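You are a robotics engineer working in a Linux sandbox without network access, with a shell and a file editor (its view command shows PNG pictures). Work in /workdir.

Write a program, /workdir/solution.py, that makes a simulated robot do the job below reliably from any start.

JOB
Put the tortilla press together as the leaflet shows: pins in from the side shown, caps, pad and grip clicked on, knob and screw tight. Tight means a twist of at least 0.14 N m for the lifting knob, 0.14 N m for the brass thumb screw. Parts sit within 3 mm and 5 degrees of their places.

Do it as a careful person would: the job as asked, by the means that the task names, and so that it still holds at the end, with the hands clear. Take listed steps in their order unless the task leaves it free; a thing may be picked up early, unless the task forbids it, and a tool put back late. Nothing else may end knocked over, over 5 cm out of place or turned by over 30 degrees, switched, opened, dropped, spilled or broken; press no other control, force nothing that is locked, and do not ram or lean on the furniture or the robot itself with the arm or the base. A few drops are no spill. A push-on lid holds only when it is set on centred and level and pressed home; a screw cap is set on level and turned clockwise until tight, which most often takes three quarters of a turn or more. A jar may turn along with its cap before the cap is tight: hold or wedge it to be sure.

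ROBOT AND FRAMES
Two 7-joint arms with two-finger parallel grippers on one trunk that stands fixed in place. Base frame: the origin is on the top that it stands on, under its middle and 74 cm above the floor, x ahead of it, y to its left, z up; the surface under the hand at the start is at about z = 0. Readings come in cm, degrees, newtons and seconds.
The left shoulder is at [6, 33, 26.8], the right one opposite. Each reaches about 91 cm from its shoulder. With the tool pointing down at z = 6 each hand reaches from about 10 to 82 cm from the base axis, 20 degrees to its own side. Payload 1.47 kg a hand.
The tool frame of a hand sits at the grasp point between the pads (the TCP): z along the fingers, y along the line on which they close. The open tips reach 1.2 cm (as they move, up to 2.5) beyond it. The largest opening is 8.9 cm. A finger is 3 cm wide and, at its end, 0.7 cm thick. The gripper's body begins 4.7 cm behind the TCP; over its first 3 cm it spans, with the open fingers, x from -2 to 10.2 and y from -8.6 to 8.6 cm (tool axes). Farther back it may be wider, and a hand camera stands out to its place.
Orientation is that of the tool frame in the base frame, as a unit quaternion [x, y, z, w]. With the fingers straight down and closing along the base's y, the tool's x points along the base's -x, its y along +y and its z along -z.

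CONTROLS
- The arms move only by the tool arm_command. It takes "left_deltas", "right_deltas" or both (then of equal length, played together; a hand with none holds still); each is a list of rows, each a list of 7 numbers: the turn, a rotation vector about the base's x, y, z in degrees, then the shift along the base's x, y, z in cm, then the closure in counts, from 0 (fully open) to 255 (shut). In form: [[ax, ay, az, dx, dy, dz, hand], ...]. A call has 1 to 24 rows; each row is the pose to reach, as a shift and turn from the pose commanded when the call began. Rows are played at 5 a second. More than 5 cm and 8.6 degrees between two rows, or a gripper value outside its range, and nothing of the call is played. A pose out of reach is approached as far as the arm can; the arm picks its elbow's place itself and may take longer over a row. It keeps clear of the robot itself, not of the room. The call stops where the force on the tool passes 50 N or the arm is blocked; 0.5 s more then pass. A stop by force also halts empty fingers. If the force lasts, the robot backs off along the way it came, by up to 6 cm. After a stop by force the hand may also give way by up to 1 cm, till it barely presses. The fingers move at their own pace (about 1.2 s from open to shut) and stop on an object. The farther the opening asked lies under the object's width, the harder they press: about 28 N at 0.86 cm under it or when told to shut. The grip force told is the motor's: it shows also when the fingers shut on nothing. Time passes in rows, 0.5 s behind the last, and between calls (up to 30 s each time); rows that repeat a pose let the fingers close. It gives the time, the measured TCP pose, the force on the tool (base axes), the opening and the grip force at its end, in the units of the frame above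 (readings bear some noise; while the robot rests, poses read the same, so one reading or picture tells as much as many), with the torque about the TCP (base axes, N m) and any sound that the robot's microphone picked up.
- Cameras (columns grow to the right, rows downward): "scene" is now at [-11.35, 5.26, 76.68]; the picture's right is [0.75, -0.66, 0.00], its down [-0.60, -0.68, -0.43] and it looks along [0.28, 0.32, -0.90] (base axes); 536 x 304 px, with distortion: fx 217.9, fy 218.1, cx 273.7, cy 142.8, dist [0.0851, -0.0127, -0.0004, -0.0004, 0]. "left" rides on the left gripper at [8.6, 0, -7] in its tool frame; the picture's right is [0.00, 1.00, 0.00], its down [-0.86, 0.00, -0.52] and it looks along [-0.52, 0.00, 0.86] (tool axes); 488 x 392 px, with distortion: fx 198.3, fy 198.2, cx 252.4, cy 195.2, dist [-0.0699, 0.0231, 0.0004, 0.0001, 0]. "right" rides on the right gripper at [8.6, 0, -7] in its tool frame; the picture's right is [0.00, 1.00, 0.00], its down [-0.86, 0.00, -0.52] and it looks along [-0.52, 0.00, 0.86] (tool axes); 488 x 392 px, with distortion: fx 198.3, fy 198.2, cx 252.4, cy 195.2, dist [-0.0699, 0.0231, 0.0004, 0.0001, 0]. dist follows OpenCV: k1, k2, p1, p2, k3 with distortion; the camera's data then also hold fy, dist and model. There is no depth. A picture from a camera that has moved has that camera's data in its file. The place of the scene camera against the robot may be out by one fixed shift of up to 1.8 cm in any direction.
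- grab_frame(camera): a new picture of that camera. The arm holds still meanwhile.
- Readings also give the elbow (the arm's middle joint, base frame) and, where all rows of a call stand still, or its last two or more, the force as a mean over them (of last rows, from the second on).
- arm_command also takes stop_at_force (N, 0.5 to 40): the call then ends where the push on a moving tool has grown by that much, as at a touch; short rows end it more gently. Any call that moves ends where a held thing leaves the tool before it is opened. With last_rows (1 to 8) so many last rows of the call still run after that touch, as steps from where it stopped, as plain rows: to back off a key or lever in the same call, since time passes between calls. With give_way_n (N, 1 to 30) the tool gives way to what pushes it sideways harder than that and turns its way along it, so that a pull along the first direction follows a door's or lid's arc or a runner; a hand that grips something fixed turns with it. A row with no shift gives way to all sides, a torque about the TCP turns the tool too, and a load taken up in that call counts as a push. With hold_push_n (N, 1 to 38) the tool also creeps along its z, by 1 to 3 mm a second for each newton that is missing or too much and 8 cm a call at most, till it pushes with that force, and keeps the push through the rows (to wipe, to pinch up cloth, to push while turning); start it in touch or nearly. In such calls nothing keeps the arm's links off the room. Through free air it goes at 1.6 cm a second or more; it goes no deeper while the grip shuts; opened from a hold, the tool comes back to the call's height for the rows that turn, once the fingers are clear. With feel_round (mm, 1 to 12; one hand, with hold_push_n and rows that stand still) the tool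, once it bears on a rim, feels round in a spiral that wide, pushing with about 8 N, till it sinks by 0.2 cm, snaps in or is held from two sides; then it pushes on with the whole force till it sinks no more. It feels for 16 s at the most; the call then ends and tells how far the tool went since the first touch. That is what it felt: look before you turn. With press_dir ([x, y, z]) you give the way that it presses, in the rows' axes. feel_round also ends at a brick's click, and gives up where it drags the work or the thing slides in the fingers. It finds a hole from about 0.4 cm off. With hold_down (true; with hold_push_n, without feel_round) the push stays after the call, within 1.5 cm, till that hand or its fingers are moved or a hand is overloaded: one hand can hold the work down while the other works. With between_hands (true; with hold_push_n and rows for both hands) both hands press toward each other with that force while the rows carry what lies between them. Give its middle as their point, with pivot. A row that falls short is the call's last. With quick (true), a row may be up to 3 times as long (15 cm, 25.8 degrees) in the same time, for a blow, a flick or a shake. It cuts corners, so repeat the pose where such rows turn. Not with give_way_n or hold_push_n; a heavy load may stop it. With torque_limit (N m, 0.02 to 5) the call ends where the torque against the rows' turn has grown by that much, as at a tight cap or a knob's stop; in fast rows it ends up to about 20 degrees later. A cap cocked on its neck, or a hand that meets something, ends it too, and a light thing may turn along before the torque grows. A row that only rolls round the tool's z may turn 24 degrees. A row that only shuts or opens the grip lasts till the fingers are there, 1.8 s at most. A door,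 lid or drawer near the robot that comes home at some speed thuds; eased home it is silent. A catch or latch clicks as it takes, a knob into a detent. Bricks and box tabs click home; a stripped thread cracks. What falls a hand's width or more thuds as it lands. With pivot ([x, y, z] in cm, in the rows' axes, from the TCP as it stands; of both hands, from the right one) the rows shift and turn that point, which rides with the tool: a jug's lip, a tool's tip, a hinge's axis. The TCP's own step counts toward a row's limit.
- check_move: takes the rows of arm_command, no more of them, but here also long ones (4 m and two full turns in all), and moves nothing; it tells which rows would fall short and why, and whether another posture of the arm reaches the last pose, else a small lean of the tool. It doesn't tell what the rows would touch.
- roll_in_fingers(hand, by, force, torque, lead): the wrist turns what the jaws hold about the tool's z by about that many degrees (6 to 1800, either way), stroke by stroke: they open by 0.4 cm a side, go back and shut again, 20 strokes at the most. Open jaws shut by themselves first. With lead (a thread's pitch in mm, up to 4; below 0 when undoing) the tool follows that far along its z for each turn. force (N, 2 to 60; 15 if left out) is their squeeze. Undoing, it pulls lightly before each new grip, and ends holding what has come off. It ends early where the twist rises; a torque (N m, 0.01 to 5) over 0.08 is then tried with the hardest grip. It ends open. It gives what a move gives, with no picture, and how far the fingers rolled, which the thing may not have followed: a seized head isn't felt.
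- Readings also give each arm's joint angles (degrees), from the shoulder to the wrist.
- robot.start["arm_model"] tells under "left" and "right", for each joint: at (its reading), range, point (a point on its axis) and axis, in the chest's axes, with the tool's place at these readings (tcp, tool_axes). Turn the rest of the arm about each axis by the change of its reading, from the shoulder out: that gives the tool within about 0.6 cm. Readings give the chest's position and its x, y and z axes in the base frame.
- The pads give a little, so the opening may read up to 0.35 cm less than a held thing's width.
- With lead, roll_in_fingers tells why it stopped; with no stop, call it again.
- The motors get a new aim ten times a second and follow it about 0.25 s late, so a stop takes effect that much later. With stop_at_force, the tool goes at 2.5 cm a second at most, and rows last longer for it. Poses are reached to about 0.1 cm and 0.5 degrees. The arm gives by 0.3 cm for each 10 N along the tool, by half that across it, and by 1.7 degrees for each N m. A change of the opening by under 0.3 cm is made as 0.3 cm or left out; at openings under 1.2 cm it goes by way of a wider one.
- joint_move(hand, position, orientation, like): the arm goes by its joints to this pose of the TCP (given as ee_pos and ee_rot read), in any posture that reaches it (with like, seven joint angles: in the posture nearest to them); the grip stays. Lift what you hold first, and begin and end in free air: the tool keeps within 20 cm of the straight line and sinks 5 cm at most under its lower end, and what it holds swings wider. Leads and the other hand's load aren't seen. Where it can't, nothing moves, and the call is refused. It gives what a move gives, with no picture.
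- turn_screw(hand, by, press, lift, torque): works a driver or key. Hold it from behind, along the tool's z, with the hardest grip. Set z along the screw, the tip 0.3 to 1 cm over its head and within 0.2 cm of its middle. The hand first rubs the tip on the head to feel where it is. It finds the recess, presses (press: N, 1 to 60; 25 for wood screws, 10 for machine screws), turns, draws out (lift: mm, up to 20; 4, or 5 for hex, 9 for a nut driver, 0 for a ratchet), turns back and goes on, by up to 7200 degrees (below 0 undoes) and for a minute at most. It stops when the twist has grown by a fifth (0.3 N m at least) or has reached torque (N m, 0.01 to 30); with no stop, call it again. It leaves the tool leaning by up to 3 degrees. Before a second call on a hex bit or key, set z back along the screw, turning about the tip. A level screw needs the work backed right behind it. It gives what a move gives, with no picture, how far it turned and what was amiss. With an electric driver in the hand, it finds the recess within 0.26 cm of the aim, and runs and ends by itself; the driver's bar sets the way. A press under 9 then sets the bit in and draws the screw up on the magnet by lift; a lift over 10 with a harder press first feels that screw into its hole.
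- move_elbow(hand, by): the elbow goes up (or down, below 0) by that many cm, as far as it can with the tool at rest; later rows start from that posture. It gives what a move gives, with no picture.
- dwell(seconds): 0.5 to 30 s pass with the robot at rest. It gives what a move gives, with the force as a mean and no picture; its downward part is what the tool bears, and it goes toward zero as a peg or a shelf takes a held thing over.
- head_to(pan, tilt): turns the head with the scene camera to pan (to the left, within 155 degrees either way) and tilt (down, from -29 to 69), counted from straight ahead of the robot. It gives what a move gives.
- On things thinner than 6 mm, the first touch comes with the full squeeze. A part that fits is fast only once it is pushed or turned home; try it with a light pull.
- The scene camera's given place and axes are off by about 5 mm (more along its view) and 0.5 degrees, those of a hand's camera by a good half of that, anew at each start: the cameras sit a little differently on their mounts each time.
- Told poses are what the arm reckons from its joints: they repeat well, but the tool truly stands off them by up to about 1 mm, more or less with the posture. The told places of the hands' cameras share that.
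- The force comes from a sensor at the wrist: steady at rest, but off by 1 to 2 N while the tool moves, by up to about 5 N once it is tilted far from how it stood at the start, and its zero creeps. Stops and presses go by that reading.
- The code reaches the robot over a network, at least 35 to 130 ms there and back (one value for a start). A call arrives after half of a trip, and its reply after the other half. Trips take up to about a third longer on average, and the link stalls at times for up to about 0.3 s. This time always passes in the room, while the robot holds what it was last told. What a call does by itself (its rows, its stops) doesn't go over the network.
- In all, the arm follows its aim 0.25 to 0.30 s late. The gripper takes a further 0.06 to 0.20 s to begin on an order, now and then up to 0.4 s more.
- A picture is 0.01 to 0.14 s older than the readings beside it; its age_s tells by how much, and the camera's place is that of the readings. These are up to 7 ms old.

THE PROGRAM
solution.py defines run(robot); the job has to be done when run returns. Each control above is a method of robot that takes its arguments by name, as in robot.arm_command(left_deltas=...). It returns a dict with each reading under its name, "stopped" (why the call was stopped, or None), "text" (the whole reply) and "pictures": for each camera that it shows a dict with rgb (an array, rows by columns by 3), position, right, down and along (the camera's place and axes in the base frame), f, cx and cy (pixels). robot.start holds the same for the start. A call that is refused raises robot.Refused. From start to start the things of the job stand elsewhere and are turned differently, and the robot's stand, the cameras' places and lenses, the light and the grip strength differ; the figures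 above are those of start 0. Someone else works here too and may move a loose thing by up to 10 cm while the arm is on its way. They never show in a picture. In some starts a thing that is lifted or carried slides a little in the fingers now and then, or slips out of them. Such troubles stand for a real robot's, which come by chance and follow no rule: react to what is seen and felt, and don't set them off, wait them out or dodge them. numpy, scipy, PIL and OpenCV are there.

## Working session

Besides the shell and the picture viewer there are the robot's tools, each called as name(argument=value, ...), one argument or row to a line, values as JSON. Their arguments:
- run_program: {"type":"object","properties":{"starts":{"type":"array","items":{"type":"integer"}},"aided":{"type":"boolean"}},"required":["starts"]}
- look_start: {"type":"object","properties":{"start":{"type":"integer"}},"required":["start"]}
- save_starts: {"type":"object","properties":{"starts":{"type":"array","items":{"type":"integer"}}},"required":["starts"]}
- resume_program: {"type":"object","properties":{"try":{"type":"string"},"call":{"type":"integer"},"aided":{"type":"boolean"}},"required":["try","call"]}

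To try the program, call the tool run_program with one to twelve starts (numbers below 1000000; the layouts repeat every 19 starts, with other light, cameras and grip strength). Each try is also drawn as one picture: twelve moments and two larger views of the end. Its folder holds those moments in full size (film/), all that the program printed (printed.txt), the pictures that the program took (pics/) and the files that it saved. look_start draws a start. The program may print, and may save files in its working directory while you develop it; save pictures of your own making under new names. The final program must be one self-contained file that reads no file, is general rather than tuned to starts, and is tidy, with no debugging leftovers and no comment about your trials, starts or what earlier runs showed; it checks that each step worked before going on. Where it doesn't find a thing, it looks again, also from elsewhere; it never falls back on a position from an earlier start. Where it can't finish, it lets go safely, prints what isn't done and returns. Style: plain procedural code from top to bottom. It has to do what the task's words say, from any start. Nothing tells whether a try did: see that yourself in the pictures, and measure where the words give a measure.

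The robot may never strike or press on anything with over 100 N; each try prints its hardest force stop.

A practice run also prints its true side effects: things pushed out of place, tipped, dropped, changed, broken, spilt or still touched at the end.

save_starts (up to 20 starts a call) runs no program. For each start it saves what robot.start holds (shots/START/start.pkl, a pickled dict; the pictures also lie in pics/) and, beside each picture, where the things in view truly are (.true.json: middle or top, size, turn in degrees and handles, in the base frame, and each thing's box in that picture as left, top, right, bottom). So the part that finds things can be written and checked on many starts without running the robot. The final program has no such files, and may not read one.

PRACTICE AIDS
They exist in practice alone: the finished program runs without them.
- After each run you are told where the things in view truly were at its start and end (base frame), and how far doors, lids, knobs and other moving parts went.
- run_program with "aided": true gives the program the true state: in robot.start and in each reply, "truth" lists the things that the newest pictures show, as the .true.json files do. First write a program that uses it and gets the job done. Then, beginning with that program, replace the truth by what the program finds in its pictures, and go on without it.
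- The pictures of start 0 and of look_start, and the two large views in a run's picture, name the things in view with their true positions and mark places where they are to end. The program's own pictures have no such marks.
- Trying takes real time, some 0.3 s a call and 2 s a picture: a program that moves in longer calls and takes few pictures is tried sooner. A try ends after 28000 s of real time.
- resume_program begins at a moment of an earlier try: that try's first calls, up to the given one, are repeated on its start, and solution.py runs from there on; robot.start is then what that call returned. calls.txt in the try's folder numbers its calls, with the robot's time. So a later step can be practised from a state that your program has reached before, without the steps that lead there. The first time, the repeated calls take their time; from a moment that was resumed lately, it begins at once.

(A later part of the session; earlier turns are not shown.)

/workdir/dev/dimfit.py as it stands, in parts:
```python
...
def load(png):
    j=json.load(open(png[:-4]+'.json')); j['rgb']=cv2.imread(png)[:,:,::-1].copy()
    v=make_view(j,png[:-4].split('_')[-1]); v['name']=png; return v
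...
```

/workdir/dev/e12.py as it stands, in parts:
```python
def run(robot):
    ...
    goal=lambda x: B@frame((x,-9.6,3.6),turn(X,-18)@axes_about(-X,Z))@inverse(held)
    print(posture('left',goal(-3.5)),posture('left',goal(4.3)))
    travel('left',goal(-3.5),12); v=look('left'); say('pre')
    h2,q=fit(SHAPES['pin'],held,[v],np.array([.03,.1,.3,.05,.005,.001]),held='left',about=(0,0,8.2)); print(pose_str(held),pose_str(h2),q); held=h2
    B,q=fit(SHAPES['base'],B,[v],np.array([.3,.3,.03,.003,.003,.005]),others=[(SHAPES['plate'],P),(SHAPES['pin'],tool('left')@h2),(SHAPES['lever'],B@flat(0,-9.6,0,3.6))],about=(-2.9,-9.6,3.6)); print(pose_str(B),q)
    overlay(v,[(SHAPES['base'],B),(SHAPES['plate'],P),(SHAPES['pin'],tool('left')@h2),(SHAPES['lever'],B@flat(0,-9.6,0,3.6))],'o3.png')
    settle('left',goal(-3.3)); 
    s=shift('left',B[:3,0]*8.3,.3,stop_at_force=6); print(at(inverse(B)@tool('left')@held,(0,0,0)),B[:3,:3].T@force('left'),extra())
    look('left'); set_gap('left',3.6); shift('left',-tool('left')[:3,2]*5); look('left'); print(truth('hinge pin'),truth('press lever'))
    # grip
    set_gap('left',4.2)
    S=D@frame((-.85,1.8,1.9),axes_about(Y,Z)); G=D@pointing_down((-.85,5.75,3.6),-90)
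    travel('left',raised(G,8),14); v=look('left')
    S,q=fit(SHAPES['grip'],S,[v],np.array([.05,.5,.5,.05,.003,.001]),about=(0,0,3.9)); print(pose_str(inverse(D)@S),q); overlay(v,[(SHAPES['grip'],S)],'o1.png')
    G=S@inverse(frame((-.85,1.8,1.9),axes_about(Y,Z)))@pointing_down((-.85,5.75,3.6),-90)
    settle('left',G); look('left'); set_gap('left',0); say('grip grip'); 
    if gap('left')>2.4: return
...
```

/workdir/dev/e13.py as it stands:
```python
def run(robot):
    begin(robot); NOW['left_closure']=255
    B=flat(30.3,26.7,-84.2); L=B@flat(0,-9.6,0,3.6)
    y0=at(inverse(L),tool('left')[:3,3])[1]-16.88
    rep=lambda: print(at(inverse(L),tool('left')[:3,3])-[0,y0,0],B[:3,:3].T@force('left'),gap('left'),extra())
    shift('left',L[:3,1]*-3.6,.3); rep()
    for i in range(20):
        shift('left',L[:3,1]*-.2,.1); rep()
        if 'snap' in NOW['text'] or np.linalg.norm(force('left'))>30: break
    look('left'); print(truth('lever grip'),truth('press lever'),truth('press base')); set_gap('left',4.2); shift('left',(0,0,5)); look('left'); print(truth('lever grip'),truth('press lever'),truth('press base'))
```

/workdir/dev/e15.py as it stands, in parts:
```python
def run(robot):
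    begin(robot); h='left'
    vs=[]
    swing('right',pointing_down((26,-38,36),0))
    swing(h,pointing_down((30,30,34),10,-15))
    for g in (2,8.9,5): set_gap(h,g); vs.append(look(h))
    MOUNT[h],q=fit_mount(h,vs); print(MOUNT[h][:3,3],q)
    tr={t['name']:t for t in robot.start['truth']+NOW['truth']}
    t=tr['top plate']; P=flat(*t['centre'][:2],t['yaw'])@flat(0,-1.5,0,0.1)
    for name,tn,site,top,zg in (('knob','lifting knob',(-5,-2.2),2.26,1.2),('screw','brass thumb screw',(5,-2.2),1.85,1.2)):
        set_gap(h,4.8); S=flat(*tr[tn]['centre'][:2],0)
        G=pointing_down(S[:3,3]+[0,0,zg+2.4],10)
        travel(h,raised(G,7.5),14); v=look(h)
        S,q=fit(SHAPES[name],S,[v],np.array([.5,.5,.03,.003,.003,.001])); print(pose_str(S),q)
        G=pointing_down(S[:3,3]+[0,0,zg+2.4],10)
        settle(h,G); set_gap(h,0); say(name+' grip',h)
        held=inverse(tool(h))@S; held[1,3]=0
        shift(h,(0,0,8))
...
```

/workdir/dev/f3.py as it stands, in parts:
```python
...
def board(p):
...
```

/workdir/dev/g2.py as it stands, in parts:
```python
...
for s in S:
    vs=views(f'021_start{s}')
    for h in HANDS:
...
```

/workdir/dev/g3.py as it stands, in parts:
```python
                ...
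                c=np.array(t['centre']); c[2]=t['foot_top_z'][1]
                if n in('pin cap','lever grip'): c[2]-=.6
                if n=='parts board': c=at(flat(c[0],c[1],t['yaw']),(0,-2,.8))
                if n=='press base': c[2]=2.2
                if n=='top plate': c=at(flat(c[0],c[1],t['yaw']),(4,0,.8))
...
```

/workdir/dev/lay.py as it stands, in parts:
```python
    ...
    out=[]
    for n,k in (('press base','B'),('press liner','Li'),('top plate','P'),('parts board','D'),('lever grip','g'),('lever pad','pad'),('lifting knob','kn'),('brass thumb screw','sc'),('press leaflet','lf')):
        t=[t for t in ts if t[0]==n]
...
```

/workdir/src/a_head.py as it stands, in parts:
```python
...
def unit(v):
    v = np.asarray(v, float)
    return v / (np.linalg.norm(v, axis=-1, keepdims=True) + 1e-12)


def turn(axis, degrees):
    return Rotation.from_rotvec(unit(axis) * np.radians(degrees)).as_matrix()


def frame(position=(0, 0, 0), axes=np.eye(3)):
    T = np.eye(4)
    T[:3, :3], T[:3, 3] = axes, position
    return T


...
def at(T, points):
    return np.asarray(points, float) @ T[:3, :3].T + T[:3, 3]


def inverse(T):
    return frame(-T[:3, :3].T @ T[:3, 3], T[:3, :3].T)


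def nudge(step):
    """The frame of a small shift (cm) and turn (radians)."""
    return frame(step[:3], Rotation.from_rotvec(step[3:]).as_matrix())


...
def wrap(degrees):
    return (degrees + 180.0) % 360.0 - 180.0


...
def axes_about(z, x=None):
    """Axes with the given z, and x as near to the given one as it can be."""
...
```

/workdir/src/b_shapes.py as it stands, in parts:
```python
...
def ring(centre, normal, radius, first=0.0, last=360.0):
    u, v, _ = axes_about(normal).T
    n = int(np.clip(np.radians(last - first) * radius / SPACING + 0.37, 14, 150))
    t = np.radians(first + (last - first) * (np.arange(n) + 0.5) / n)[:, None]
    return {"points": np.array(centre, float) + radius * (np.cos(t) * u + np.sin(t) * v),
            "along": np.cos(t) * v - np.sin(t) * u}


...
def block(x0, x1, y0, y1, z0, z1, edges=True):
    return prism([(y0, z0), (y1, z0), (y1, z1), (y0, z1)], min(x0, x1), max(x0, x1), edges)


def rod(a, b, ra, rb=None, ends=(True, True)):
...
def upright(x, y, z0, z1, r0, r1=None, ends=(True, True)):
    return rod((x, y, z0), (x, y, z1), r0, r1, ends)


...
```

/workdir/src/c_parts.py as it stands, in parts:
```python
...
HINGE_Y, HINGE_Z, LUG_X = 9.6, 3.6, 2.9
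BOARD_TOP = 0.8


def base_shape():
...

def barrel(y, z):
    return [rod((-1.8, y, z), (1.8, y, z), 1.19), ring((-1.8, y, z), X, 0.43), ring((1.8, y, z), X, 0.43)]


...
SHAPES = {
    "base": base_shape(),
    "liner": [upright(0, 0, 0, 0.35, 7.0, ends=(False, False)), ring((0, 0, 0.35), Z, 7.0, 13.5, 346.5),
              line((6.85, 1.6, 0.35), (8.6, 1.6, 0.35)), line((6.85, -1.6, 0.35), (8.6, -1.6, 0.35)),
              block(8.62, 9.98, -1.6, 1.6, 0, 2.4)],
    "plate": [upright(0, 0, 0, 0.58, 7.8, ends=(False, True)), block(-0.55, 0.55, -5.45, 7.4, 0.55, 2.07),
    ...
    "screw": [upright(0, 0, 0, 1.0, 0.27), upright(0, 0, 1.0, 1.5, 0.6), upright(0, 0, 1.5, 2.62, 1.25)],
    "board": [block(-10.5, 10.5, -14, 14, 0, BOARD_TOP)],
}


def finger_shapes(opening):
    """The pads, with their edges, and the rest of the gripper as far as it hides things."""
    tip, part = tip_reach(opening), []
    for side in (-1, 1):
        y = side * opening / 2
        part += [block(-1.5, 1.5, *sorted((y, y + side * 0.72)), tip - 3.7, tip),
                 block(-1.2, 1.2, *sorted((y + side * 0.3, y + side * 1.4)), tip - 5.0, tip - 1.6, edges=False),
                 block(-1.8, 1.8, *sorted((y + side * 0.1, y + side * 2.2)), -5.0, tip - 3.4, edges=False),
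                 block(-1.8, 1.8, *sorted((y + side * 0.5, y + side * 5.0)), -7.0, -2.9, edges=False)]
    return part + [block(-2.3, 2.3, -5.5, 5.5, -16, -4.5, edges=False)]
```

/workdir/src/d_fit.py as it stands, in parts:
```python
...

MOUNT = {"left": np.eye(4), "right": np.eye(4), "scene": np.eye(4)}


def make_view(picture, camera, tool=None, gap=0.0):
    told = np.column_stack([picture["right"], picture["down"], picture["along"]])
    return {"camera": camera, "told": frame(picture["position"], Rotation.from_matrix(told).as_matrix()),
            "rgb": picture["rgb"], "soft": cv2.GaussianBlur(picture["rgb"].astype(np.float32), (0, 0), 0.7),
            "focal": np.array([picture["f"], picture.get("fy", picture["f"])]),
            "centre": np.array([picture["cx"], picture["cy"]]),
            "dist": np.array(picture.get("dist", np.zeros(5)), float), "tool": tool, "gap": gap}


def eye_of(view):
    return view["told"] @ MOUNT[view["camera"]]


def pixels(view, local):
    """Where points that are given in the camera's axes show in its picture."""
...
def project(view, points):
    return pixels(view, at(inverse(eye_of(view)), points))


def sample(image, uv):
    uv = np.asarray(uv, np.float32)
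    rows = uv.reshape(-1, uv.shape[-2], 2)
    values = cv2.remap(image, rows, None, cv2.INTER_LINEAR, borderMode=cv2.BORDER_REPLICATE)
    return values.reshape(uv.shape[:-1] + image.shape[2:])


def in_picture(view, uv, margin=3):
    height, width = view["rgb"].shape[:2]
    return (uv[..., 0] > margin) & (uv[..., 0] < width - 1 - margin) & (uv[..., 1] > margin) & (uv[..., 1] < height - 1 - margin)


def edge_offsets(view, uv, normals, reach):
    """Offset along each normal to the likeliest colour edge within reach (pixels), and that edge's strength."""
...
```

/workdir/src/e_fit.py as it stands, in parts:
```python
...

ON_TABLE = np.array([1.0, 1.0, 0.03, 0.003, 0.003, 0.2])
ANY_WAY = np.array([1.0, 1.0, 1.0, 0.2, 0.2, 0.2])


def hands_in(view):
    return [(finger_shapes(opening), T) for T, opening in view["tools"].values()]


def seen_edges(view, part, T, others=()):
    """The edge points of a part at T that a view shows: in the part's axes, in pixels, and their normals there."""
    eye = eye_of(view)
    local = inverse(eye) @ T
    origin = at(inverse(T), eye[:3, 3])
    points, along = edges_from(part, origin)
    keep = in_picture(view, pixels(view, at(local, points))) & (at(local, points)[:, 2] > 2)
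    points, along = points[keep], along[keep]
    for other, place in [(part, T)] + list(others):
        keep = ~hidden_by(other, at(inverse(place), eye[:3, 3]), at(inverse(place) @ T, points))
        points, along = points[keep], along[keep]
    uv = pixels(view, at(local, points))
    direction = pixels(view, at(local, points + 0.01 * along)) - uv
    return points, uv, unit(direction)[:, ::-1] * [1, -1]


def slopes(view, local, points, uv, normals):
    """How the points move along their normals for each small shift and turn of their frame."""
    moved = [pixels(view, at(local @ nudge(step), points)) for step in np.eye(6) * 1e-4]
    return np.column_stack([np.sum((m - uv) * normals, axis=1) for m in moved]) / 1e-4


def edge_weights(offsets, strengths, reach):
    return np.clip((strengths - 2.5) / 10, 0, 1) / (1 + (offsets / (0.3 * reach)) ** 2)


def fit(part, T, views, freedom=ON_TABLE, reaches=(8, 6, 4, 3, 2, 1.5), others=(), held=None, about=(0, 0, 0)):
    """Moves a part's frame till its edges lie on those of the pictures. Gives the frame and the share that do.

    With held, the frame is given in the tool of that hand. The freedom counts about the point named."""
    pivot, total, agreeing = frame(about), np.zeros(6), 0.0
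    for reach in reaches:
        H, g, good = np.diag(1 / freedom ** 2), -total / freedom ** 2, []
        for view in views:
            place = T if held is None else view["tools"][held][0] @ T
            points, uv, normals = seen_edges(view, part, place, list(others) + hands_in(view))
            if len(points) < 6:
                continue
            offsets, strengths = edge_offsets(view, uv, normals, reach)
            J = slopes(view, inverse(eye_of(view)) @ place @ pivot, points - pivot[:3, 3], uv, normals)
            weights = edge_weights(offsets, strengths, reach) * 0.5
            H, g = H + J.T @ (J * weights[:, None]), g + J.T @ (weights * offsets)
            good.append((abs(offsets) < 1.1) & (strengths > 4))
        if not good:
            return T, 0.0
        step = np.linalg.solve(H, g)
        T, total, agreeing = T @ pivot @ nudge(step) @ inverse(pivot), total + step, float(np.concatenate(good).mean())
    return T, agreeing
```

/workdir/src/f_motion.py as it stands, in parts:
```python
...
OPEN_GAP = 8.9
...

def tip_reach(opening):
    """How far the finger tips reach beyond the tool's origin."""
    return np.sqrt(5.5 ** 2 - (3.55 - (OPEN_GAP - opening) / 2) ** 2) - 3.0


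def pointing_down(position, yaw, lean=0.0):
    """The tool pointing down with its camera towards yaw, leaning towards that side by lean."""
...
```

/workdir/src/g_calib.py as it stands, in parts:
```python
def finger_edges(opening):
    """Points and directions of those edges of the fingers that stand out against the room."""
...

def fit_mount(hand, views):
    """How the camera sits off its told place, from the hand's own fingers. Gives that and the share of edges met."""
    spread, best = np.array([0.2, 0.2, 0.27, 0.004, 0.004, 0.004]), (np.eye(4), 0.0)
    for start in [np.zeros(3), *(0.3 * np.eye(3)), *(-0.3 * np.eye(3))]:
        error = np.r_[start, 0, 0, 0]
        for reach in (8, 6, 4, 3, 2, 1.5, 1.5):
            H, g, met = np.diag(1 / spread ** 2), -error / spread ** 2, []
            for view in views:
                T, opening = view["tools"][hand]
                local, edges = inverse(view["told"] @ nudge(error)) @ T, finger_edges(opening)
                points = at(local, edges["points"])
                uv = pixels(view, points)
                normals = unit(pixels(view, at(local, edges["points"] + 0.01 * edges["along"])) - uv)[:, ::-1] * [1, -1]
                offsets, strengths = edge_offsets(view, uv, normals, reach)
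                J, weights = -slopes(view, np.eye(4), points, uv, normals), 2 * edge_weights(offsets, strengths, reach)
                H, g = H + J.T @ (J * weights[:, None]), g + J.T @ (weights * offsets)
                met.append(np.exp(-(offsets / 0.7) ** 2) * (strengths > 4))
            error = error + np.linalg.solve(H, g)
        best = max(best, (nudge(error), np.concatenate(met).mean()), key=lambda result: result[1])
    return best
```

View /workdir/v/a.png

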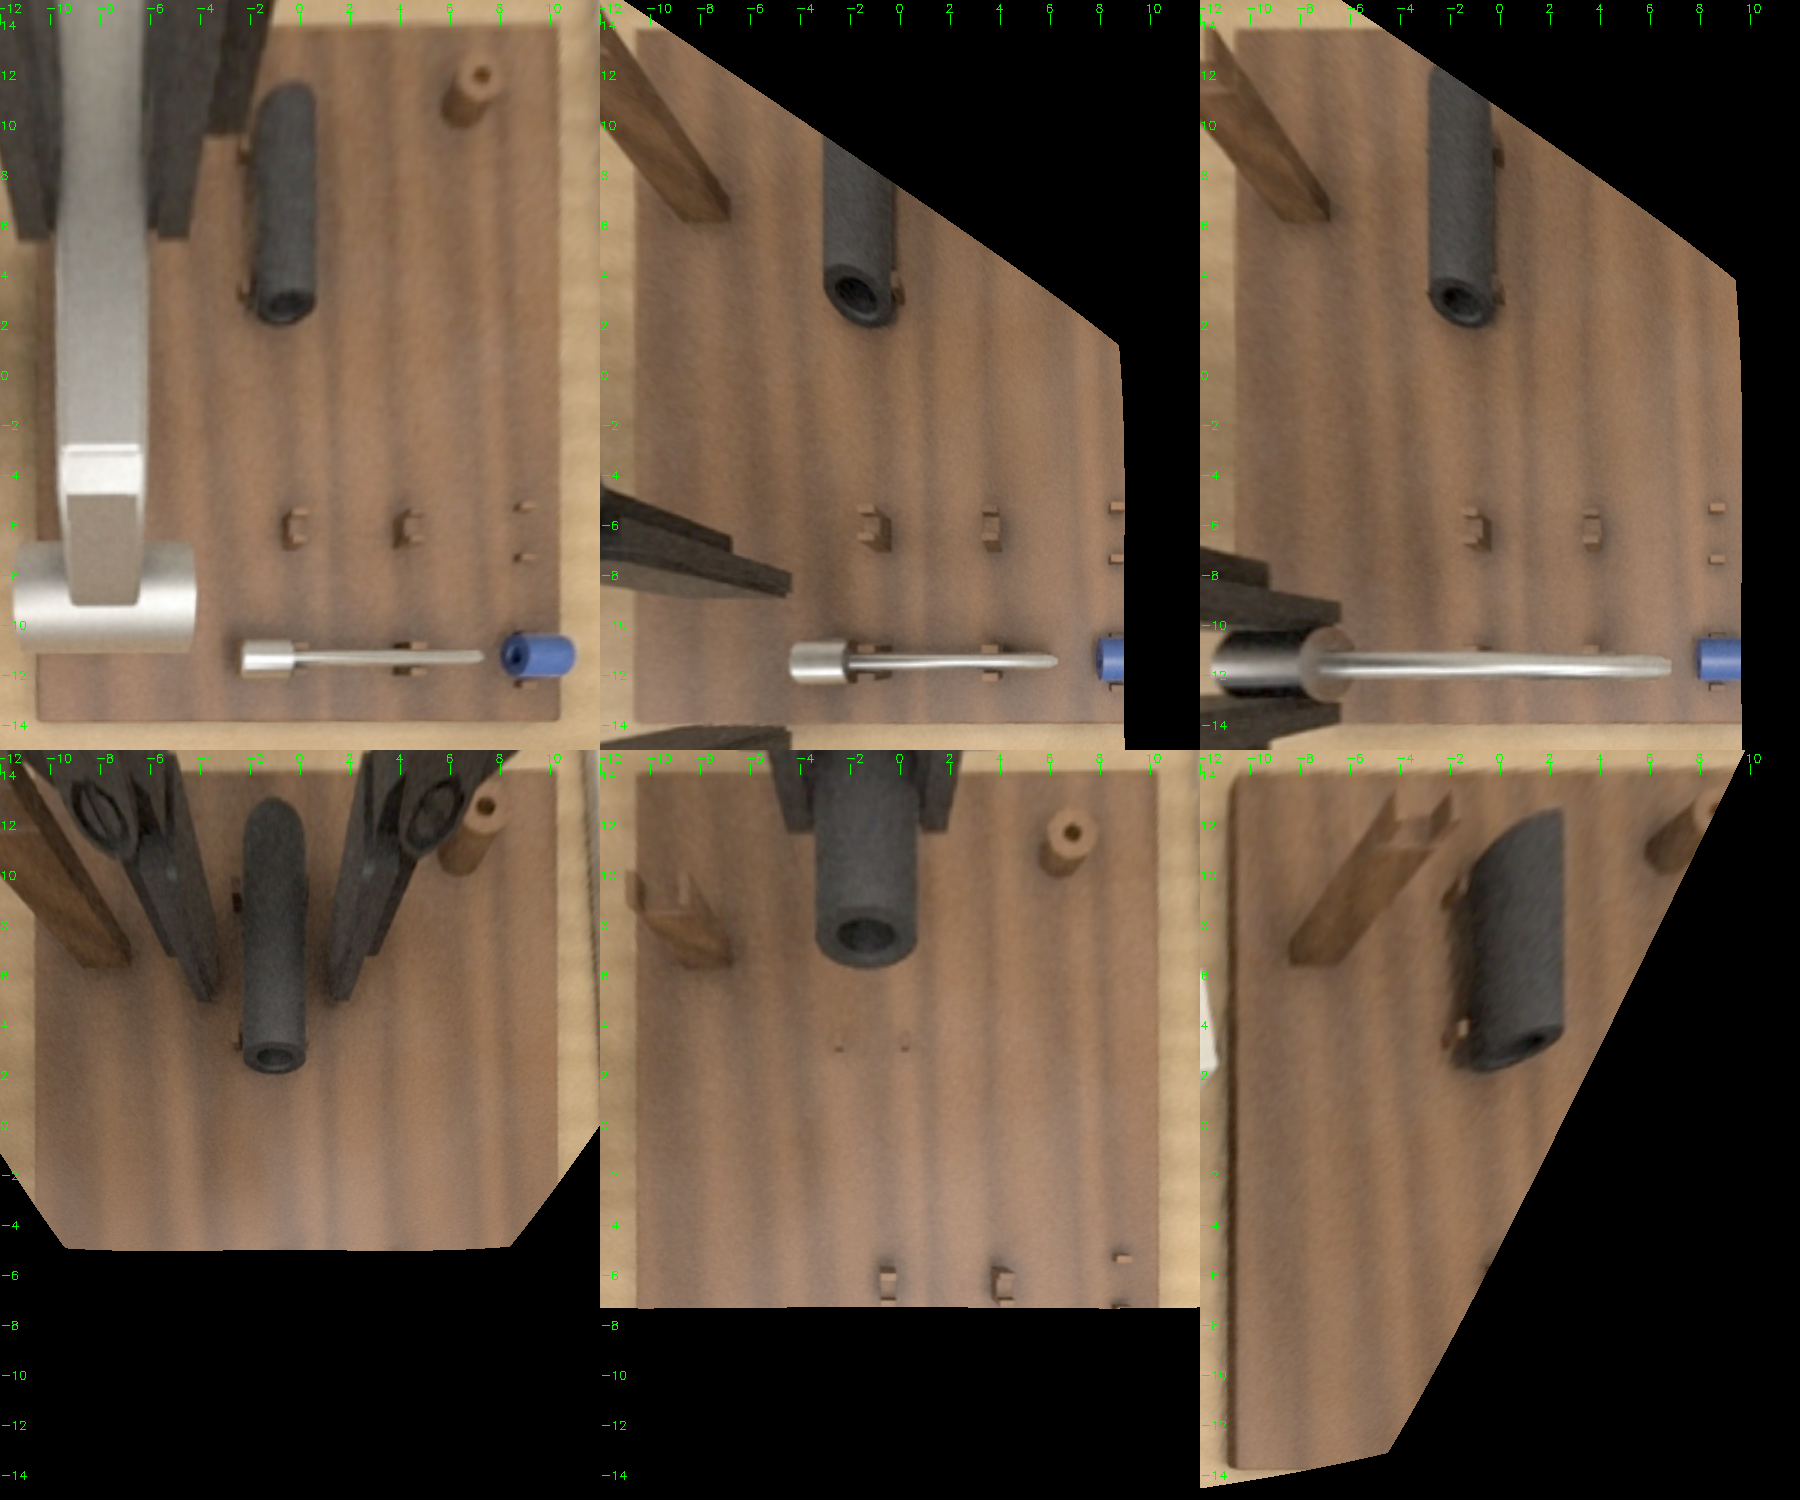

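```bash
cd /workdir && mkdir -p old && cp -r src old/src1 && python3 - <<'EOF'
s=open('src/c_parts.py').read()
s=s.replace('''def barrel(y, z):''','''def board_shape():
    part = [block(-10.5, 10.5, -14, 14, 0, BOARD_TOP), block(-8.4, -6.7, 6.2, 7.2, BOARD_TOP, 5.2, edges=False),
            upright(6.4, 10.8, BOARD_TOP, 2.05, 0.9, ends=(False, True))]
    part += [block(x - 0.3, x + 0.3, y - 0.7, y + 0.7, BOARD_TOP, 2.1, edges=False) for x in (-0.55, 3.8) for y in (-11.42, -6.42)]
    part += [block(8.5, 8.95, y - 0.1, y + 0.1, BOARD_TOP, 1.8, edges=False) for y in (-12.42, -10.42, -7.42, -5.42)]
    return part + [block(x - 0.1, x + 0.1, y - 0.3, y + 0.3, BOARD_TOP, 1.8, edges=False) for x in (-2.15, 0.45) for y in (3.1, 8.4)]


def barrel(y, z):''')
s=s.replace('''    "board": [block(-10.5, 10.5, -14, 14, 0, BOARD_TOP)],
}
''','''    "board": board_shape(),
}
CORNERS = {kind: np.vstack([piece["corners"] for piece in part if "corners" in piece]) for kind, part in SHAPES.items()}
MIDDLE = {kind: (points.min(axis=0) + points.max(axis=0)) / 2 for kind, points in CORNERS.items()}
COLOUR = {"base": "red", "board": "brown", "liner": "white", "plate": "metal", "lever": "metal", "pin": "metal",
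          "cap": "blue", "grip": "dark", "pad": "white", "knob": "dark", "screw": "gold"}
# The tilts of the axis at which a round part can lie at rest.
RESTS = {"pin": (85.5,), "cap": (90, 0, 180), "grip": (90,), "pad": (0, 180, 90), "knob": (0, 180, 90, 69),
         "screw": (0, 180, 90, 57)}

# Each part's place in the press: the part that bears it, and its frame there.
SEATS = {
    "liner": ("base", frame((0, 0, 2.2))),
    "plate": ("base", frame((0, 0, 2.55))),
    "back pin": ("base", frame((4.3, HINGE_Y, HINGE_Z), axes_about(-X, Z))),
    "back cap": ("base", frame((3.05, HINGE_Y, HINGE_Z), axes_about(X, Z))),
    "pad": ("plate", frame((0, 0, 2.16))),
    "knob": ("plate", frame((-5, -2.2, 1.12))),
    "screw": ("plate", frame((5, -2.2, 0.85))),
    "lever": ("base", frame((0, -HINGE_Y, HINGE_Z))),
    "front pin": ("base", frame((4.3, -HINGE_Y, HINGE_Z), axes_about(-X, Z))),
    "front cap": ("base", frame((3.05, -HINGE_Y, HINGE_Z), axes_about(X, Z))),
    "grip": ("lever", frame((0, 12.45, 3.25), axes_about(Y, Z))),
}
# The cradles of the parts board.
CRADLES = {
    "lever": frame((-7.55, -10.5, 2.0)),
    "grip": frame((-0.85, 1.8, 1.9), axes_about(Y, Z)),
    "back pin": frame((6.35, -6.42, 2.1), axes_about(-X, Z)),
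    "front pin": frame((6.35, -11.42, 2.1), axes_about(-X, Z)),
    "back cap": frame((7.95, -6.42, 1.6), axes_about(X, Z)),
    "front cap": frame((7.95, -11.42, 1.6), axes_about(X, Z)),
}


def kind_of(name):
    return name.split()[-1]


def shape_of(name):
    return SHAPES[kind_of(name)]


def middle_of(name, T):
    return at(T, MIDDLE[kind_of(name)])


def resting(name, middle, yaw, tilt=0.0, floor=0.0):
    """The frame of a part that lies on a floor with its middle over a point."""
    kind, R = kind_of(name), turn(Z, yaw) @ turn(Y, tilt)
    lowest = 0.0 if kind == "base" else (CORNERS[kind] @ R[2]).min()
    return frame((*(np.asarray(middle)[:2] - (R @ MIDDLE[kind])[:2]), floor - lowest), R)
''')
s=s.replace('''def finger_shapes(opening):''','''def tip_reach(opening):
    """How far the finger tips reach beyond the tool's origin."""
    return np.sqrt(5.5 ** 2 - (3.55 - (OPEN_GAP - opening) / 2) ** 2) - 3.0


def finger_shapes(opening):''').replace('block(-2.3, 2.3, -5.5, 5.5, -16, -4.5, edges=False)','block(-2.3, 2.3, -5.5, 5.5, -8, -4.5, edges=False)').replace("BOARD_TOP = 0.8\n","BOARD_TOP = 0.8\nOPEN_GAP = 8.9\n")
open('src/c_parts.py','w').write(s)

s=open('src/e_fit.py').read()
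s=s[:s.index('def fit(')].replace('''ON_TABLE = np.array([1.0, 1.0, 0.03, 0.003, 0.003, 0.2])
ANY_WAY = np.array([1.0, 1.0, 1.0, 0.2, 0.2, 0.2])


def hands_in(view):
    return [(finger_shapes(opening), T) for T, opening in view["tools"].values()]


''','''# How freely a fit may shift (cm) and turn (radians) a part, along and about the axes of its pivot.
ON_FLOOR = np.array([1.0, 1.0, 0.03, 0.003, 0.003, 0.2])
IN_JAWS = np.array([0.3, 0.03, 0.3, 0.005, 0.1, 0.005])


''')
s=s.replace('''    for other, place in [(part, T)] + list(others):''','''    for other, place in [(part, T), view["hand"], *others]:''')
s+='''def fit(name, T, views, freedom=ON_FLOOR, pivot=None, others=(), held=False, reaches=(8, 6, 4, 3, 2, 1.5)):
    """Moves a part's frame till its edges lie on those of the pictures. Gives the frame and the share that do.

    For a held part, the frame and the pivot are given in the tool's axes."""
    pivot = frame(middle_of(name, T)) if pivot is None else pivot
    total, share = np.zeros(6), 0.0
    for reach in reaches:
        H, g, met = np.diag(1 / freedom ** 2), -total / freedom ** 2, []
        for view in views:
            carrier = view["hand"][1] if held else np.eye(4)
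            points, uv, normals = seen_edges(view, shape_of(name), carrier @ T, others)
            if len(points) < 6:
                continue
            offsets, strengths = edge_offsets(view, uv, normals, reach)
            J = slopes(view, inverse(eye_of(view)) @ carrier @ pivot, at(inverse(pivot) @ T, points), uv, normals)
            weights = edge_weights(offsets, strengths, reach) * 0.5
            H, g = H + J.T @ (J * weights[:, None]), g + J.T @ (weights * offsets)
            met.append((abs(offsets) < 1.1) & (strengths > 4))
        if not met:
            return T, 0.0
        step = np.linalg.solve(H, g)
        T, total, share = pivot @ nudge(step) @ inverse(pivot) @ T, total + step, float(np.concatenate(met).mean())
    return T, share


'''
s+=open('src/g_calib.py').read().replace('def fit_mount(hand, views)','def fit_mount(views)').replace('''                T, opening = view["tools"][hand]
                local, edges = inverse(view["told"] @ nudge(error)) @ T, finger_edges(opening)''','''                local, edges = inverse(view["told"] @ nudge(error)) @ view["hand"][1], finger_edges(view["gap"])''')
open('src/e_fit.py','w').write(s+'\n\n')

s=open('src/d_fit.py').read()
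s=s.replace('MOUNT = {"left": np.eye(4), "right": np.eye(4), "scene": np.eye(4)}','MOUNT = {"left": np.eye(4), "right": np.eye(4)}')
s=s.replace('def make_view(picture, camera, tool=None, gap=0.0):','def make_view(picture, camera, tool_frame, opening, robot_parts):')
s=s.replace('''"tool": tool, "gap": gap}''','''
            "hand": (finger_shapes(opening), tool_frame), "gap": opening, "robot": robot_parts}''').replace('float), \n','float),\n')
open('src/d_fit.py','w').write(s)
EOF
rm src/g_calib.py; git -C /workdir status >/dev/null 2>&1
cat > src/f_arms.py <<'EOF'
# ---------------------------------------------------------------- the arms' geometry

HANDS = ("left", "right")
OTHER = {"left": "right", "right": "left"}
SHOULDER = {"left": np.array([6.0, 33.0, 26.8]), "right": np.array([6.0, -33.0, 26.8])}
LINKS = np.array([[0, 0, 0], [0, 0, 0], [0, 0, 29.3], [5.25, 0, 0], [-7.75, 0, 34.25], [0, 0, 0], [-7.6, 0, 9.7]])
JOINT_LOW = np.array([-171, -112, -171, 1, -171, -91, -171.0])
JOINT_HIGH = np.array([171, 114, 171, 178.5, 171, 174, 171.0])


def chain(hand, joints):
    """For rows of joint angles: the tool's frames, and the place and axis of each joint."""
    side = -1.0 if hand == "left" else 1.0
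    R, p, places, axes = np.tile(np.eye(3), (len(joints), 1, 1)), SHOULDER[hand], [], []
    for i, angles in enumerate(np.radians(joints).T):
        p, axis = p + R @ LINKS[i], Y if i % 2 else Z * side
        places.append(p)
        axes.append(R @ axis)
        R = R @ Rotation.from_rotvec(np.outer(angles, axis)).as_matrix()
    tools = np.tile(np.eye(4), (len(joints), 1, 1))
    tools[:, :3, :3], tools[:, :3, 3] = R * [-1, -1, 1], p + R[:, :, 2] * 15.0
    return tools, np.stack(places, axis=1), np.stack(axes, axis=1)


def postures(hand, tools):
    """Joint angles, with the elbow up, for each of some tool frames; and which of the frames they reach."""
    side = -1.0 if hand == "left" else 1.0
    wrist = tools[:, :3, 3] - tools[:, :3, 2] * 24.7 - SHOULDER[hand]
    q = np.tile([0, -10, 0, 120, 0, 70, 0.0], (len(tools), 1))
    q[:, 0] = side * np.degrees(np.arctan2(wrist[:, 1], wrist[:, 0]))
    rest = chain(hand, q)[0][:, :3, :3].transpose(0, 2, 1) @ tools[:, :3, :3]
    q[:, 6] = side * np.degrees(np.arctan2(rest[:, 1, 0] - rest[:, 0, 1], rest[:, 0, 0] + rest[:, 1, 1]))
    for count in range(32):
        reached, places, axes = chain(hand, q)
        turns = Rotation.from_matrix(tools[:, :3, :3] @ reached[:, :3, :3].transpose(0, 2, 1)).as_rotvec()
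        error = np.c_[tools[:, :3, 3] - reached[:, :3, 3], 20 * turns]
        J = np.concatenate([np.cross(axes, reached[:, None, :3, 3] - places), 20 * axes], axis=2)
        if count > 20:
            J *= ((q > JOINT_LOW) & (q < JOINT_HIGH))[:, :, None]
        solver = J @ np.linalg.inv(J.transpose(0, 2, 1) @ J + 0.3 * np.eye(6))
        step = np.degrees(solver @ error[:, :, None])
        if count < 18:
            step += (np.eye(7) - solver @ J.transpose(0, 2, 1)) @ (q * [0, 0, -0.5, 0, -0.1, 0, 0])[:, :, None]
        q = q + step[:, :, 0] / np.maximum(1, abs(step).max(axis=1) / 20)
        q[:, 6] = wrap(q[:, 6])
        q = np.clip(q, JOINT_LOW, JOINT_HIGH)
    return q, np.linalg.norm(error, axis=1) < 0.05


def pointing_down(position, yaw, lean=0.0):
    """The tool pointing down with its camera towards yaw, its tip swung away from that side by lean."""
    return frame(position, turn(Z, yaw) @ turn(Y, lean) @ np.diag([1.0, -1.0, -1.0]))


def robot_shapes(joints, viewer):
    """The trunk and the arms, roughly, as they may show in the picture of one hand's camera."""
    part = [upright(0, 0, 0, 8, 5.8), rod((0, 0, 8), (-3, 0, 25), 4.5), rod((-3, 0, 25), (-6, 0, 45), 4.5)]
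    for hand in HANDS:
        tools, places, _ = chain(hand, np.array([joints[hand]], float))
        foot, links = SHOULDER[hand] * [1, 1, 0], places[0]
        bones = [(foot, links[1], 5.6), (links[1], links[2], 8), (links[3], links[4], 6.5)]
        if hand != viewer:
            bones.append((links[5], tools[0, :3, 3], 11))
        part.append(upright(foot[0], foot[1], 0, 1.5, 6.8))
        part += [rod(a + (b - a) * k / 4, a + (b - a) * (k + 1) / 4, r) for a, b, r in bones for k in range(4)]
    return part


EOF
mv src/f_motion.py old/f_motion_old.py
cat > src/g_find.py <<'EOF'
# ---------------------------------------------------------------- finding parts by their colours

CELL = 0.25
CORNER = np.array([-15.0, -60.0])
GRID = np.stack(np.meshgrid(np.arange(380), np.arange(680), indexing="ij"), axis=-1) * CELL + CORNER
WOOD = {}


def cells(points):
    """Row and column indices of points in the maps of the table."""
    index = np.rint((np.asarray(points)[..., :2] - CORNER) / CELL).astype(np.int32)
    return np.clip(index[..., 0], 0, GRID.shape[0] - 1), np.clip(index[..., 1], 0, GRID.shape[1] - 1)


def fill_hull(image, uv, value):
    hull = cv2.convexHull(np.rint(uv * 8).astype(np.int32))
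    cv2.fillConvexPoly(image, hull, float(value), shift=3)


def covered(view, part, T):
    """The pixels that a shape covers."""
    mask, local = np.zeros(view["rgb"].shape[:2], np.uint8), inverse(eye_of(view)) @ T
    for piece in part:
        if "corners" in piece and at(local, piece["corners"])[:, 2].min() > 1.5:
            fill_hull(mask, pixels(view, at(local, piece["corners"])), 1)
    return mask


def grown(mask, by):
    return cv2.dilate(mask, cv2.getStructuringElement(cv2.MORPH_ELLIPSE, (2 * by + 1, 2 * by + 1)))


def ramp(values, start, end):
    return np.clip((values - start) / (end - start), 0, 1)


def colours(view):
    """How much each pixel looks like each sort of surface, judged against the table's wood; and which show the room."""
    if "colours" not in view:
        room = 1 - grown(covered(view, *view["hand"]) | covered(view, view["robot"], np.eye(4)), 3)
        red, green, blue = np.log(view["soft"] + 6).transpose(2, 0, 1)
        tones = np.stack([green, red - green, green - blue], axis=-1)
        wood = WOOD.get(view["camera"], np.array([4.8, 0.2, 0.35]))
        for tolerance in ([0.7, 0.1, 0.12], [0.3, 0.05, 0.06]):
            alike = (abs(tones - wood) < tolerance).all(axis=-1) & (room > 0)
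            if alike.mean() > 0.04:
                bright = tones[alike][tones[alike][:, 0] > np.percentile(tones[alike][:, 0], 90) - 0.35]
                wood = np.median(bright, axis=0)
        WOOD.setdefault(view["camera"], wood)
        light, warm, yellow = (tones - wood).transpose(2, 0, 1)
        grey = ramp(warm, -0.05, -0.12) * ramp(yellow, -0.12, -0.21) * ramp(yellow, -0.62, -0.5)
        glint = ramp(view["soft"][..., 0], 225, 245) * ramp(yellow, -0.1, 0.05) * ramp(light, 0.4, 0.55)
        view["colours"] = {
            "room": room.astype(np.float32), "light": light,
            "white": grey * ramp(light, -0.25, 0.1), "metal": grey * ramp(light, -0.7, -0.4), "dark": grey * ramp(light, -0.15, -0.45),
            "gold": np.maximum(ramp(yellow, 0.15, 0.35) * ramp(abs(warm), 0.2, 0.13), glint),
            "blue": ramp(yellow, -0.48, -0.62), "red": ramp(warm - yellow, 0.3, 0.45) * ramp(yellow, -0.05, -0.12),
            "wood": ramp(abs(warm), 0.12, 0.07) * ramp(abs(yellow), 0.2, 0.12) * ramp(light, -0.6, -0.35),
            "brown": ramp(abs(warm - 0.05), 0.14, 0.09) * ramp(abs(yellow + 0.09), 0.16, 0.1) * ramp(light, -0.15, -0.35)}
    return view["colours"]


def from_above(views, sorts, height):
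    """Maps of some sorts of surface on a level plane, and of where any view shows that plane."""
    sums = np.zeros(GRID.shape[:2] + (len(sorts) + 1,), np.float32)
    plane = np.dstack([GRID, np.full(GRID.shape[:2], height)])
    for view in views:
        local = at(inverse(eye_of(view)), plane)
        uv, tones = pixels(view, local), colours(view)
        steep = (eye_of(view)[2, 3] - height) / np.linalg.norm(local, axis=-1)
        weight = sample(tones["room"], uv) * in_picture(view, uv) * (local[..., 2] > 2) * steep ** 8
        sums += np.dstack([sample(tones[sort], uv) * weight for sort in sorts] + [weight])
    seen = sums[..., -1] > 1e-3
    return [sums[..., i] / np.maximum(sums[..., -1], 1e-3) * seen for i in range(len(sorts))], seen.astype(np.float32)


def likely_places(name, views, allowed, count):
    """The middles and yaws at which the outline of a part fits its colour best, seen from above."""
    kind = kind_of(name)
    small = kind in ("cap", "pad", "knob", "screw")
    (own, wood, brown), seen = from_above(views, (COLOUR[kind], "wood", "brown"), 0.8 if kind in ("liner", "plate", "board") else 1.6)
    half = int((np.ptp(CORNERS[kind], axis=0).max() * 0.65 + 2.5) / CELL)
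    best, best_yaw = np.full(own.shape, -9.0, np.float32), np.zeros(own.shape)
    for yaw in [0] if small else range(0, 360, 10):
        inside, T = np.zeros((2 * half + 1,) * 2, np.uint8), resting(name, (0, 0), yaw, RESTS.get(kind, (0,))[0])
        for piece in shape_of(name):
            if "corners" in piece:
                fill_hull(inside, at(T, piece["corners"])[:, 1::-1] / CELL + half, 1)
        around = grown(inside, 6) - grown(inside, 2)
        if small:
            inside = 1 - grown(1 - inside, 1)
        share = [cv2.filter2D(layer, -1, (mask / mask.sum()).astype(np.float32), borderType=cv2.BORDER_CONSTANT)
                 for layer, mask in ((own, inside), (seen, inside), (own, around), (np.minimum(wood + brown, 1), around), (seen, around))]
        score = share[0] / np.maximum(share[1], 0.7) + (0.5 * share[3] - share[2]) / np.maximum(share[4], 0.5)
        best, best_yaw = np.maximum(best, score), np.where(score > best, yaw, best_yaw)
    best[~allowed] = -9
    places = []
    for _ in range(count):
        peak = np.unravel_index(best.argmax(), best.shape)
        if best[peak] > 0.65:
            places.append((GRID[peak], best_yaw[peak], float(best[peak])))
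        best[np.linalg.norm(GRID - GRID[peak], axis=-1) < (3 if small else 8)] = -9
    return places


def colour_match(name, T, views, others=()):
    """How much more of the part's colour lies inside its outline than around it."""
    inner, outer = [], []
    for view in views:
        tones, mask = colours(view), covered(view, shape_of(name), T)
        free = tones["room"] > 0
        for part, place in others:
            free &= covered(view, part, place) == 0
        own = tones[COLOUR[kind_of(name)]]
        inner.append(own[free & (grown(1 - mask, 1) == 0)])
        outer.append(own[free & (grown(mask, 4) > grown(mask, 1))])
    inner, outer = np.concatenate(inner), np.concatenate(outer)
    return float(inner.mean() - outer.mean()) if min(len(inner), len(outer)) > 5 else 0.0


def ends_match(name, T, views):
    """Above zero where the part's open end shows a hole and its closed end none, below zero the other way round."""
    kind, votes = kind_of(name), [0.0]
    if kind not in ("pad", "cap", "grip"):
        return 0.0
    radius, length = CORNERS[kind][:, 0].max(), CORNERS[kind][:, 2].max()
    for view in views:
        for end, outward in ((0.0, -1), (length, 1)):
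            centre = at(T, (0, 0, end))
            facing = unit(eye_of(view)[:3, 3] - centre) @ T[:3, 2] * outward
            spots = project(view, at(T, np.vstack([ring((0, 0, end), Z, share * radius)["points"][:14] for share in (0.2, 0.8)])))
            if facing > 0.25 and in_picture(view, spots).all() and sample(colours(view)["room"], spots[None]).min() > 0:
                light = sample(colours(view)["light"], spots[None])[0]
                hole = ramp(np.median(light[14:]) - np.percentile(light[:14], 30), 0.04, 0.16)
                votes.append(-outward * (2 * hole - 1))
    return float(np.sum(votes) / max(1, len(votes) - 1))


def judged(name, T, views, others=(), freedom=ON_FLOOR, reaches=(8, 6, 4, 3, 2, 1.5)):
    """Fits a part; gives a mark for the fit, at best about 2, and the frame."""
    T, share = fit(name, T, views, freedom, others=others, reaches=reaches)
    return share + colour_match(name, T, views) + 0.2 * ends_match(name, T, views), T


def best_rest(name, middle, floor, views, others=()):
    """Tries all the ways in which a round part can lie near a point. Gives marks and frames, the best first."""
    tries = [resting(name, middle, yaw, tilt, floor) for tilt in RESTS[kind_of(name)]
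             for yaw in ([0] if tilt in (0, 180) else range(0, 360, 30))]
    tries = [fit(name, T, views, reaches=(8, 5, 3)) for T in tries]
    tries.sort(key=lambda found: -found[1] - colour_match(name, found[0], views) - (abs(found[0][2, 2]) > 0.99))
    return sorted((judged(name, T, views, others, reaches=(4, 3, 2, 1.5)) for T, _ in tries[:7]), key=lambda found: -found[0])


EOF
cat > dev/logs.py <<'EOF'
import pickle,glob,sys,time
for f in sorted(glob.glob('/workdir/src/[a-y]_*.py')): exec(open(f).read())
np.set_printoptions(precision=2, suppress=True, linewidth=200)
def views(run):
    out=pickle.load(open(f'/workdir/runs/{run}/log.pkl','rb'))
    for v in out:
        v['soft']=cv2.GaussianBlur(v['rgb'].astype(np.float32),(0,0),0.7); v['dist']=np.array(v['dist'])
        if 'tools' in v: T,g=v['tools'][v['camera']]; v['hand']=(finger_shapes(g),T); v['gap']=g; v['robot']=robot_shapes(v['joints'],v['camera'])
    return out
def grid(ims,cols,out):
    H=max(i.shape[0] for i in ims);W=max(i.shape[1] for i in ims)
    ims=[cv2.copyMakeBorder(i,0,H-i.shape[0],0,W-i.shape[1],0) for i in ims]
    while len(ims)%cols: ims.append(ims[0]*0)
    cv2.imwrite(out,np.vstack([np.hstack(ims[i:i+cols]) for i in range(0,len(ims),cols)]))
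MOUNTS=pickle.load(open('/workdir/dev/mounts21.pkl','rb'))
def survey21(s,tags=('survey',)):
    WOOD.clear()
    for h in HANDS: MOUNT[h]=MOUNTS[s,h]
    return [v for v in views(f'021_start{s}') if v['tag'] in tags]
def truths(s):
    out={}
    for v in views(f'021_start{s}'):
        for t in v['truth'] or []:
            l=out.setdefault(t['name'],[])
            if not any(np.linalg.norm(np.subtract(t['centre'],u['centre']))<1 for u in l): l.append(t)
    return out
TN={'base':'press base','board':'parts board','liner':'press liner','plate':'top plate','pad':'lever pad','knob':'lifting knob','screw':'brass thumb screw','lever':'press lever','grip':'lever grip','pin':'hinge pin','cap':'pin cap'}
EOF
cat > dev/g8.py <<'EOF'
exec(open('/workdir/dev/logs.py').read())
allowed=(GRID[...,0]>0)&(GRID[...,0]<62)
for s in [0,2,3,4,5,6,7,8,9,10,11,12]:
    vs=survey21(s); tr=truths(s); t0=time.time(); out=[]
    for n in ('base','board','liner','plate','pad','knob','screw'):
        t=tr[TN[n]][0]; o=[]
        for m,yaw,sc in likely_places(n,vs,allowed,3):
            d=np.linalg.norm(m-t['centre'][:2])
            o.append('%s%.2f'%('*' if d<2.5 else '',sc)+('(%d)'%wrap(yaw-t['yaw']) if d<2.5 and n not in RESTS else ''))
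        out.append(n+' '+','.join(o))
    print(s,' | '.join(out),'%.1fs'%(time.time()-t0))
EOF
python3 dev/g8.py
```

```text
0 base *1.41(-178) | board *1.23(176),0.93,0.85 | liner *1.42(1),1.13,0.88 | plate 1.28,*1.27(-1),0.94 | pad *1.43,1.02,1.00 | knob *1.24,1.09,1.08 | screw *0.91 6.6s
2 base *1.40(-2) | board *1.20(179),0.85,0.85 | liner *1.41(-3),1.03,0.88 | plate *1.32(-1),1.29,1.04 | pad *1.47,1.05,1.05 | knob *1.30,1.15,1.12 | screw *1.42,0.74,0.66 6.7s
3 base *1.40(-178) | board *1.27(-177),0.88,0.86 | liner *1.42(2),1.03,0.89 | plate *1.32(-10),1.30,0.97 | pad *1.45,1.09,1.03 | knob *1.32,1.12,1.10 | screw *1.27,0.66 6.5s
4 base *1.37(-4) | board *1.22(-178),0.83,0.82 | liner *1.40(0),1.02,0.82 | plate *1.34(-4),1.28,1.03 | pad *1.49,1.05,1.04 | knob *1.32,1.16,1.13 | screw *1.43,0.75 6.6s
5 base *1.43(-180) | board *1.11(177),0.84,0.83 | liner *1.42(0),1.04,0.90 | plate *1.32(5),1.28,0.99 | pad *1.43,1.03,1.02 | knob *1.27,1.17,1.17 | screw *1.42,0.72 6.7s
6 base *1.39(-177) | board *1.20(178),0.82,0.82 | liner *1.41(0),1.10,0.88 | plate 1.29,*1.28(0),1.04 | pad *1.35,1.09,1.05 | knob *1.35,1.17,1.17 | screw *1.35,0.68 6.7s
7 base *1.41(3) | board *1.30(-180),0.92,0.89 | liner *1.36(56),1.11,0.87 | plate *1.26(2),1.22,0.96 | pad *1.47,1.03,1.03 | knob *1.35,1.15,1.14 | screw *1.16,0.70 6.6s
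8 base *1.37(178) | board *1.32(-180),0.93,0.88 | liner *1.42(2),1.04,0.84 | plate *1.33(-4),1.29,0.95 | pad *1.43,1.05,1.04 | knob *1.33,1.16,1.15 | screw 0.79,*0.77,0.75 6.7s
9 base *1.39(-176) | board *1.22(-180),0.88,0.84 | liner *1.42(-2),1.09,0.86 | plate *1.46(2),1.29,1.13 | pad *1.48,1.06,1.05 | knob *1.38,1.17,1.14 | screw *1.45,0.90,0.89 6.7s
10 base *1.36(-178) | board *1.18(-180),0.83,0.83 | liner *1.42(-1),1.07,0.83 | plate *1.32(2),1.28,1.01 | pad *1.45,1.05,1.04 | knob *1.33,1.18,1.16 | screw *1.45,0.73,0.68 7.0s
11 base *1.37(-178) | board *1.19(-175),0.86,0.85 | liner *1.41(-4),1.05,0.82 | plate *1.42(-2),1.29,0.95 | pad *1.48,1.05,1.00 | knob *1.32,1.14,1.13 | screw *1.16,0.77,0.75 7.0s
12 base *1.36(1) | board *1.28(-180),0.95,0.94 | liner *1.41(4),0.98,0.91 | plate *1.30(0),1.29,0.96 | pad *1.44,1.03,0.99 | knob *1.28,1.14,1.11 | screw *1.43,0.69,0.66 6.9s
```

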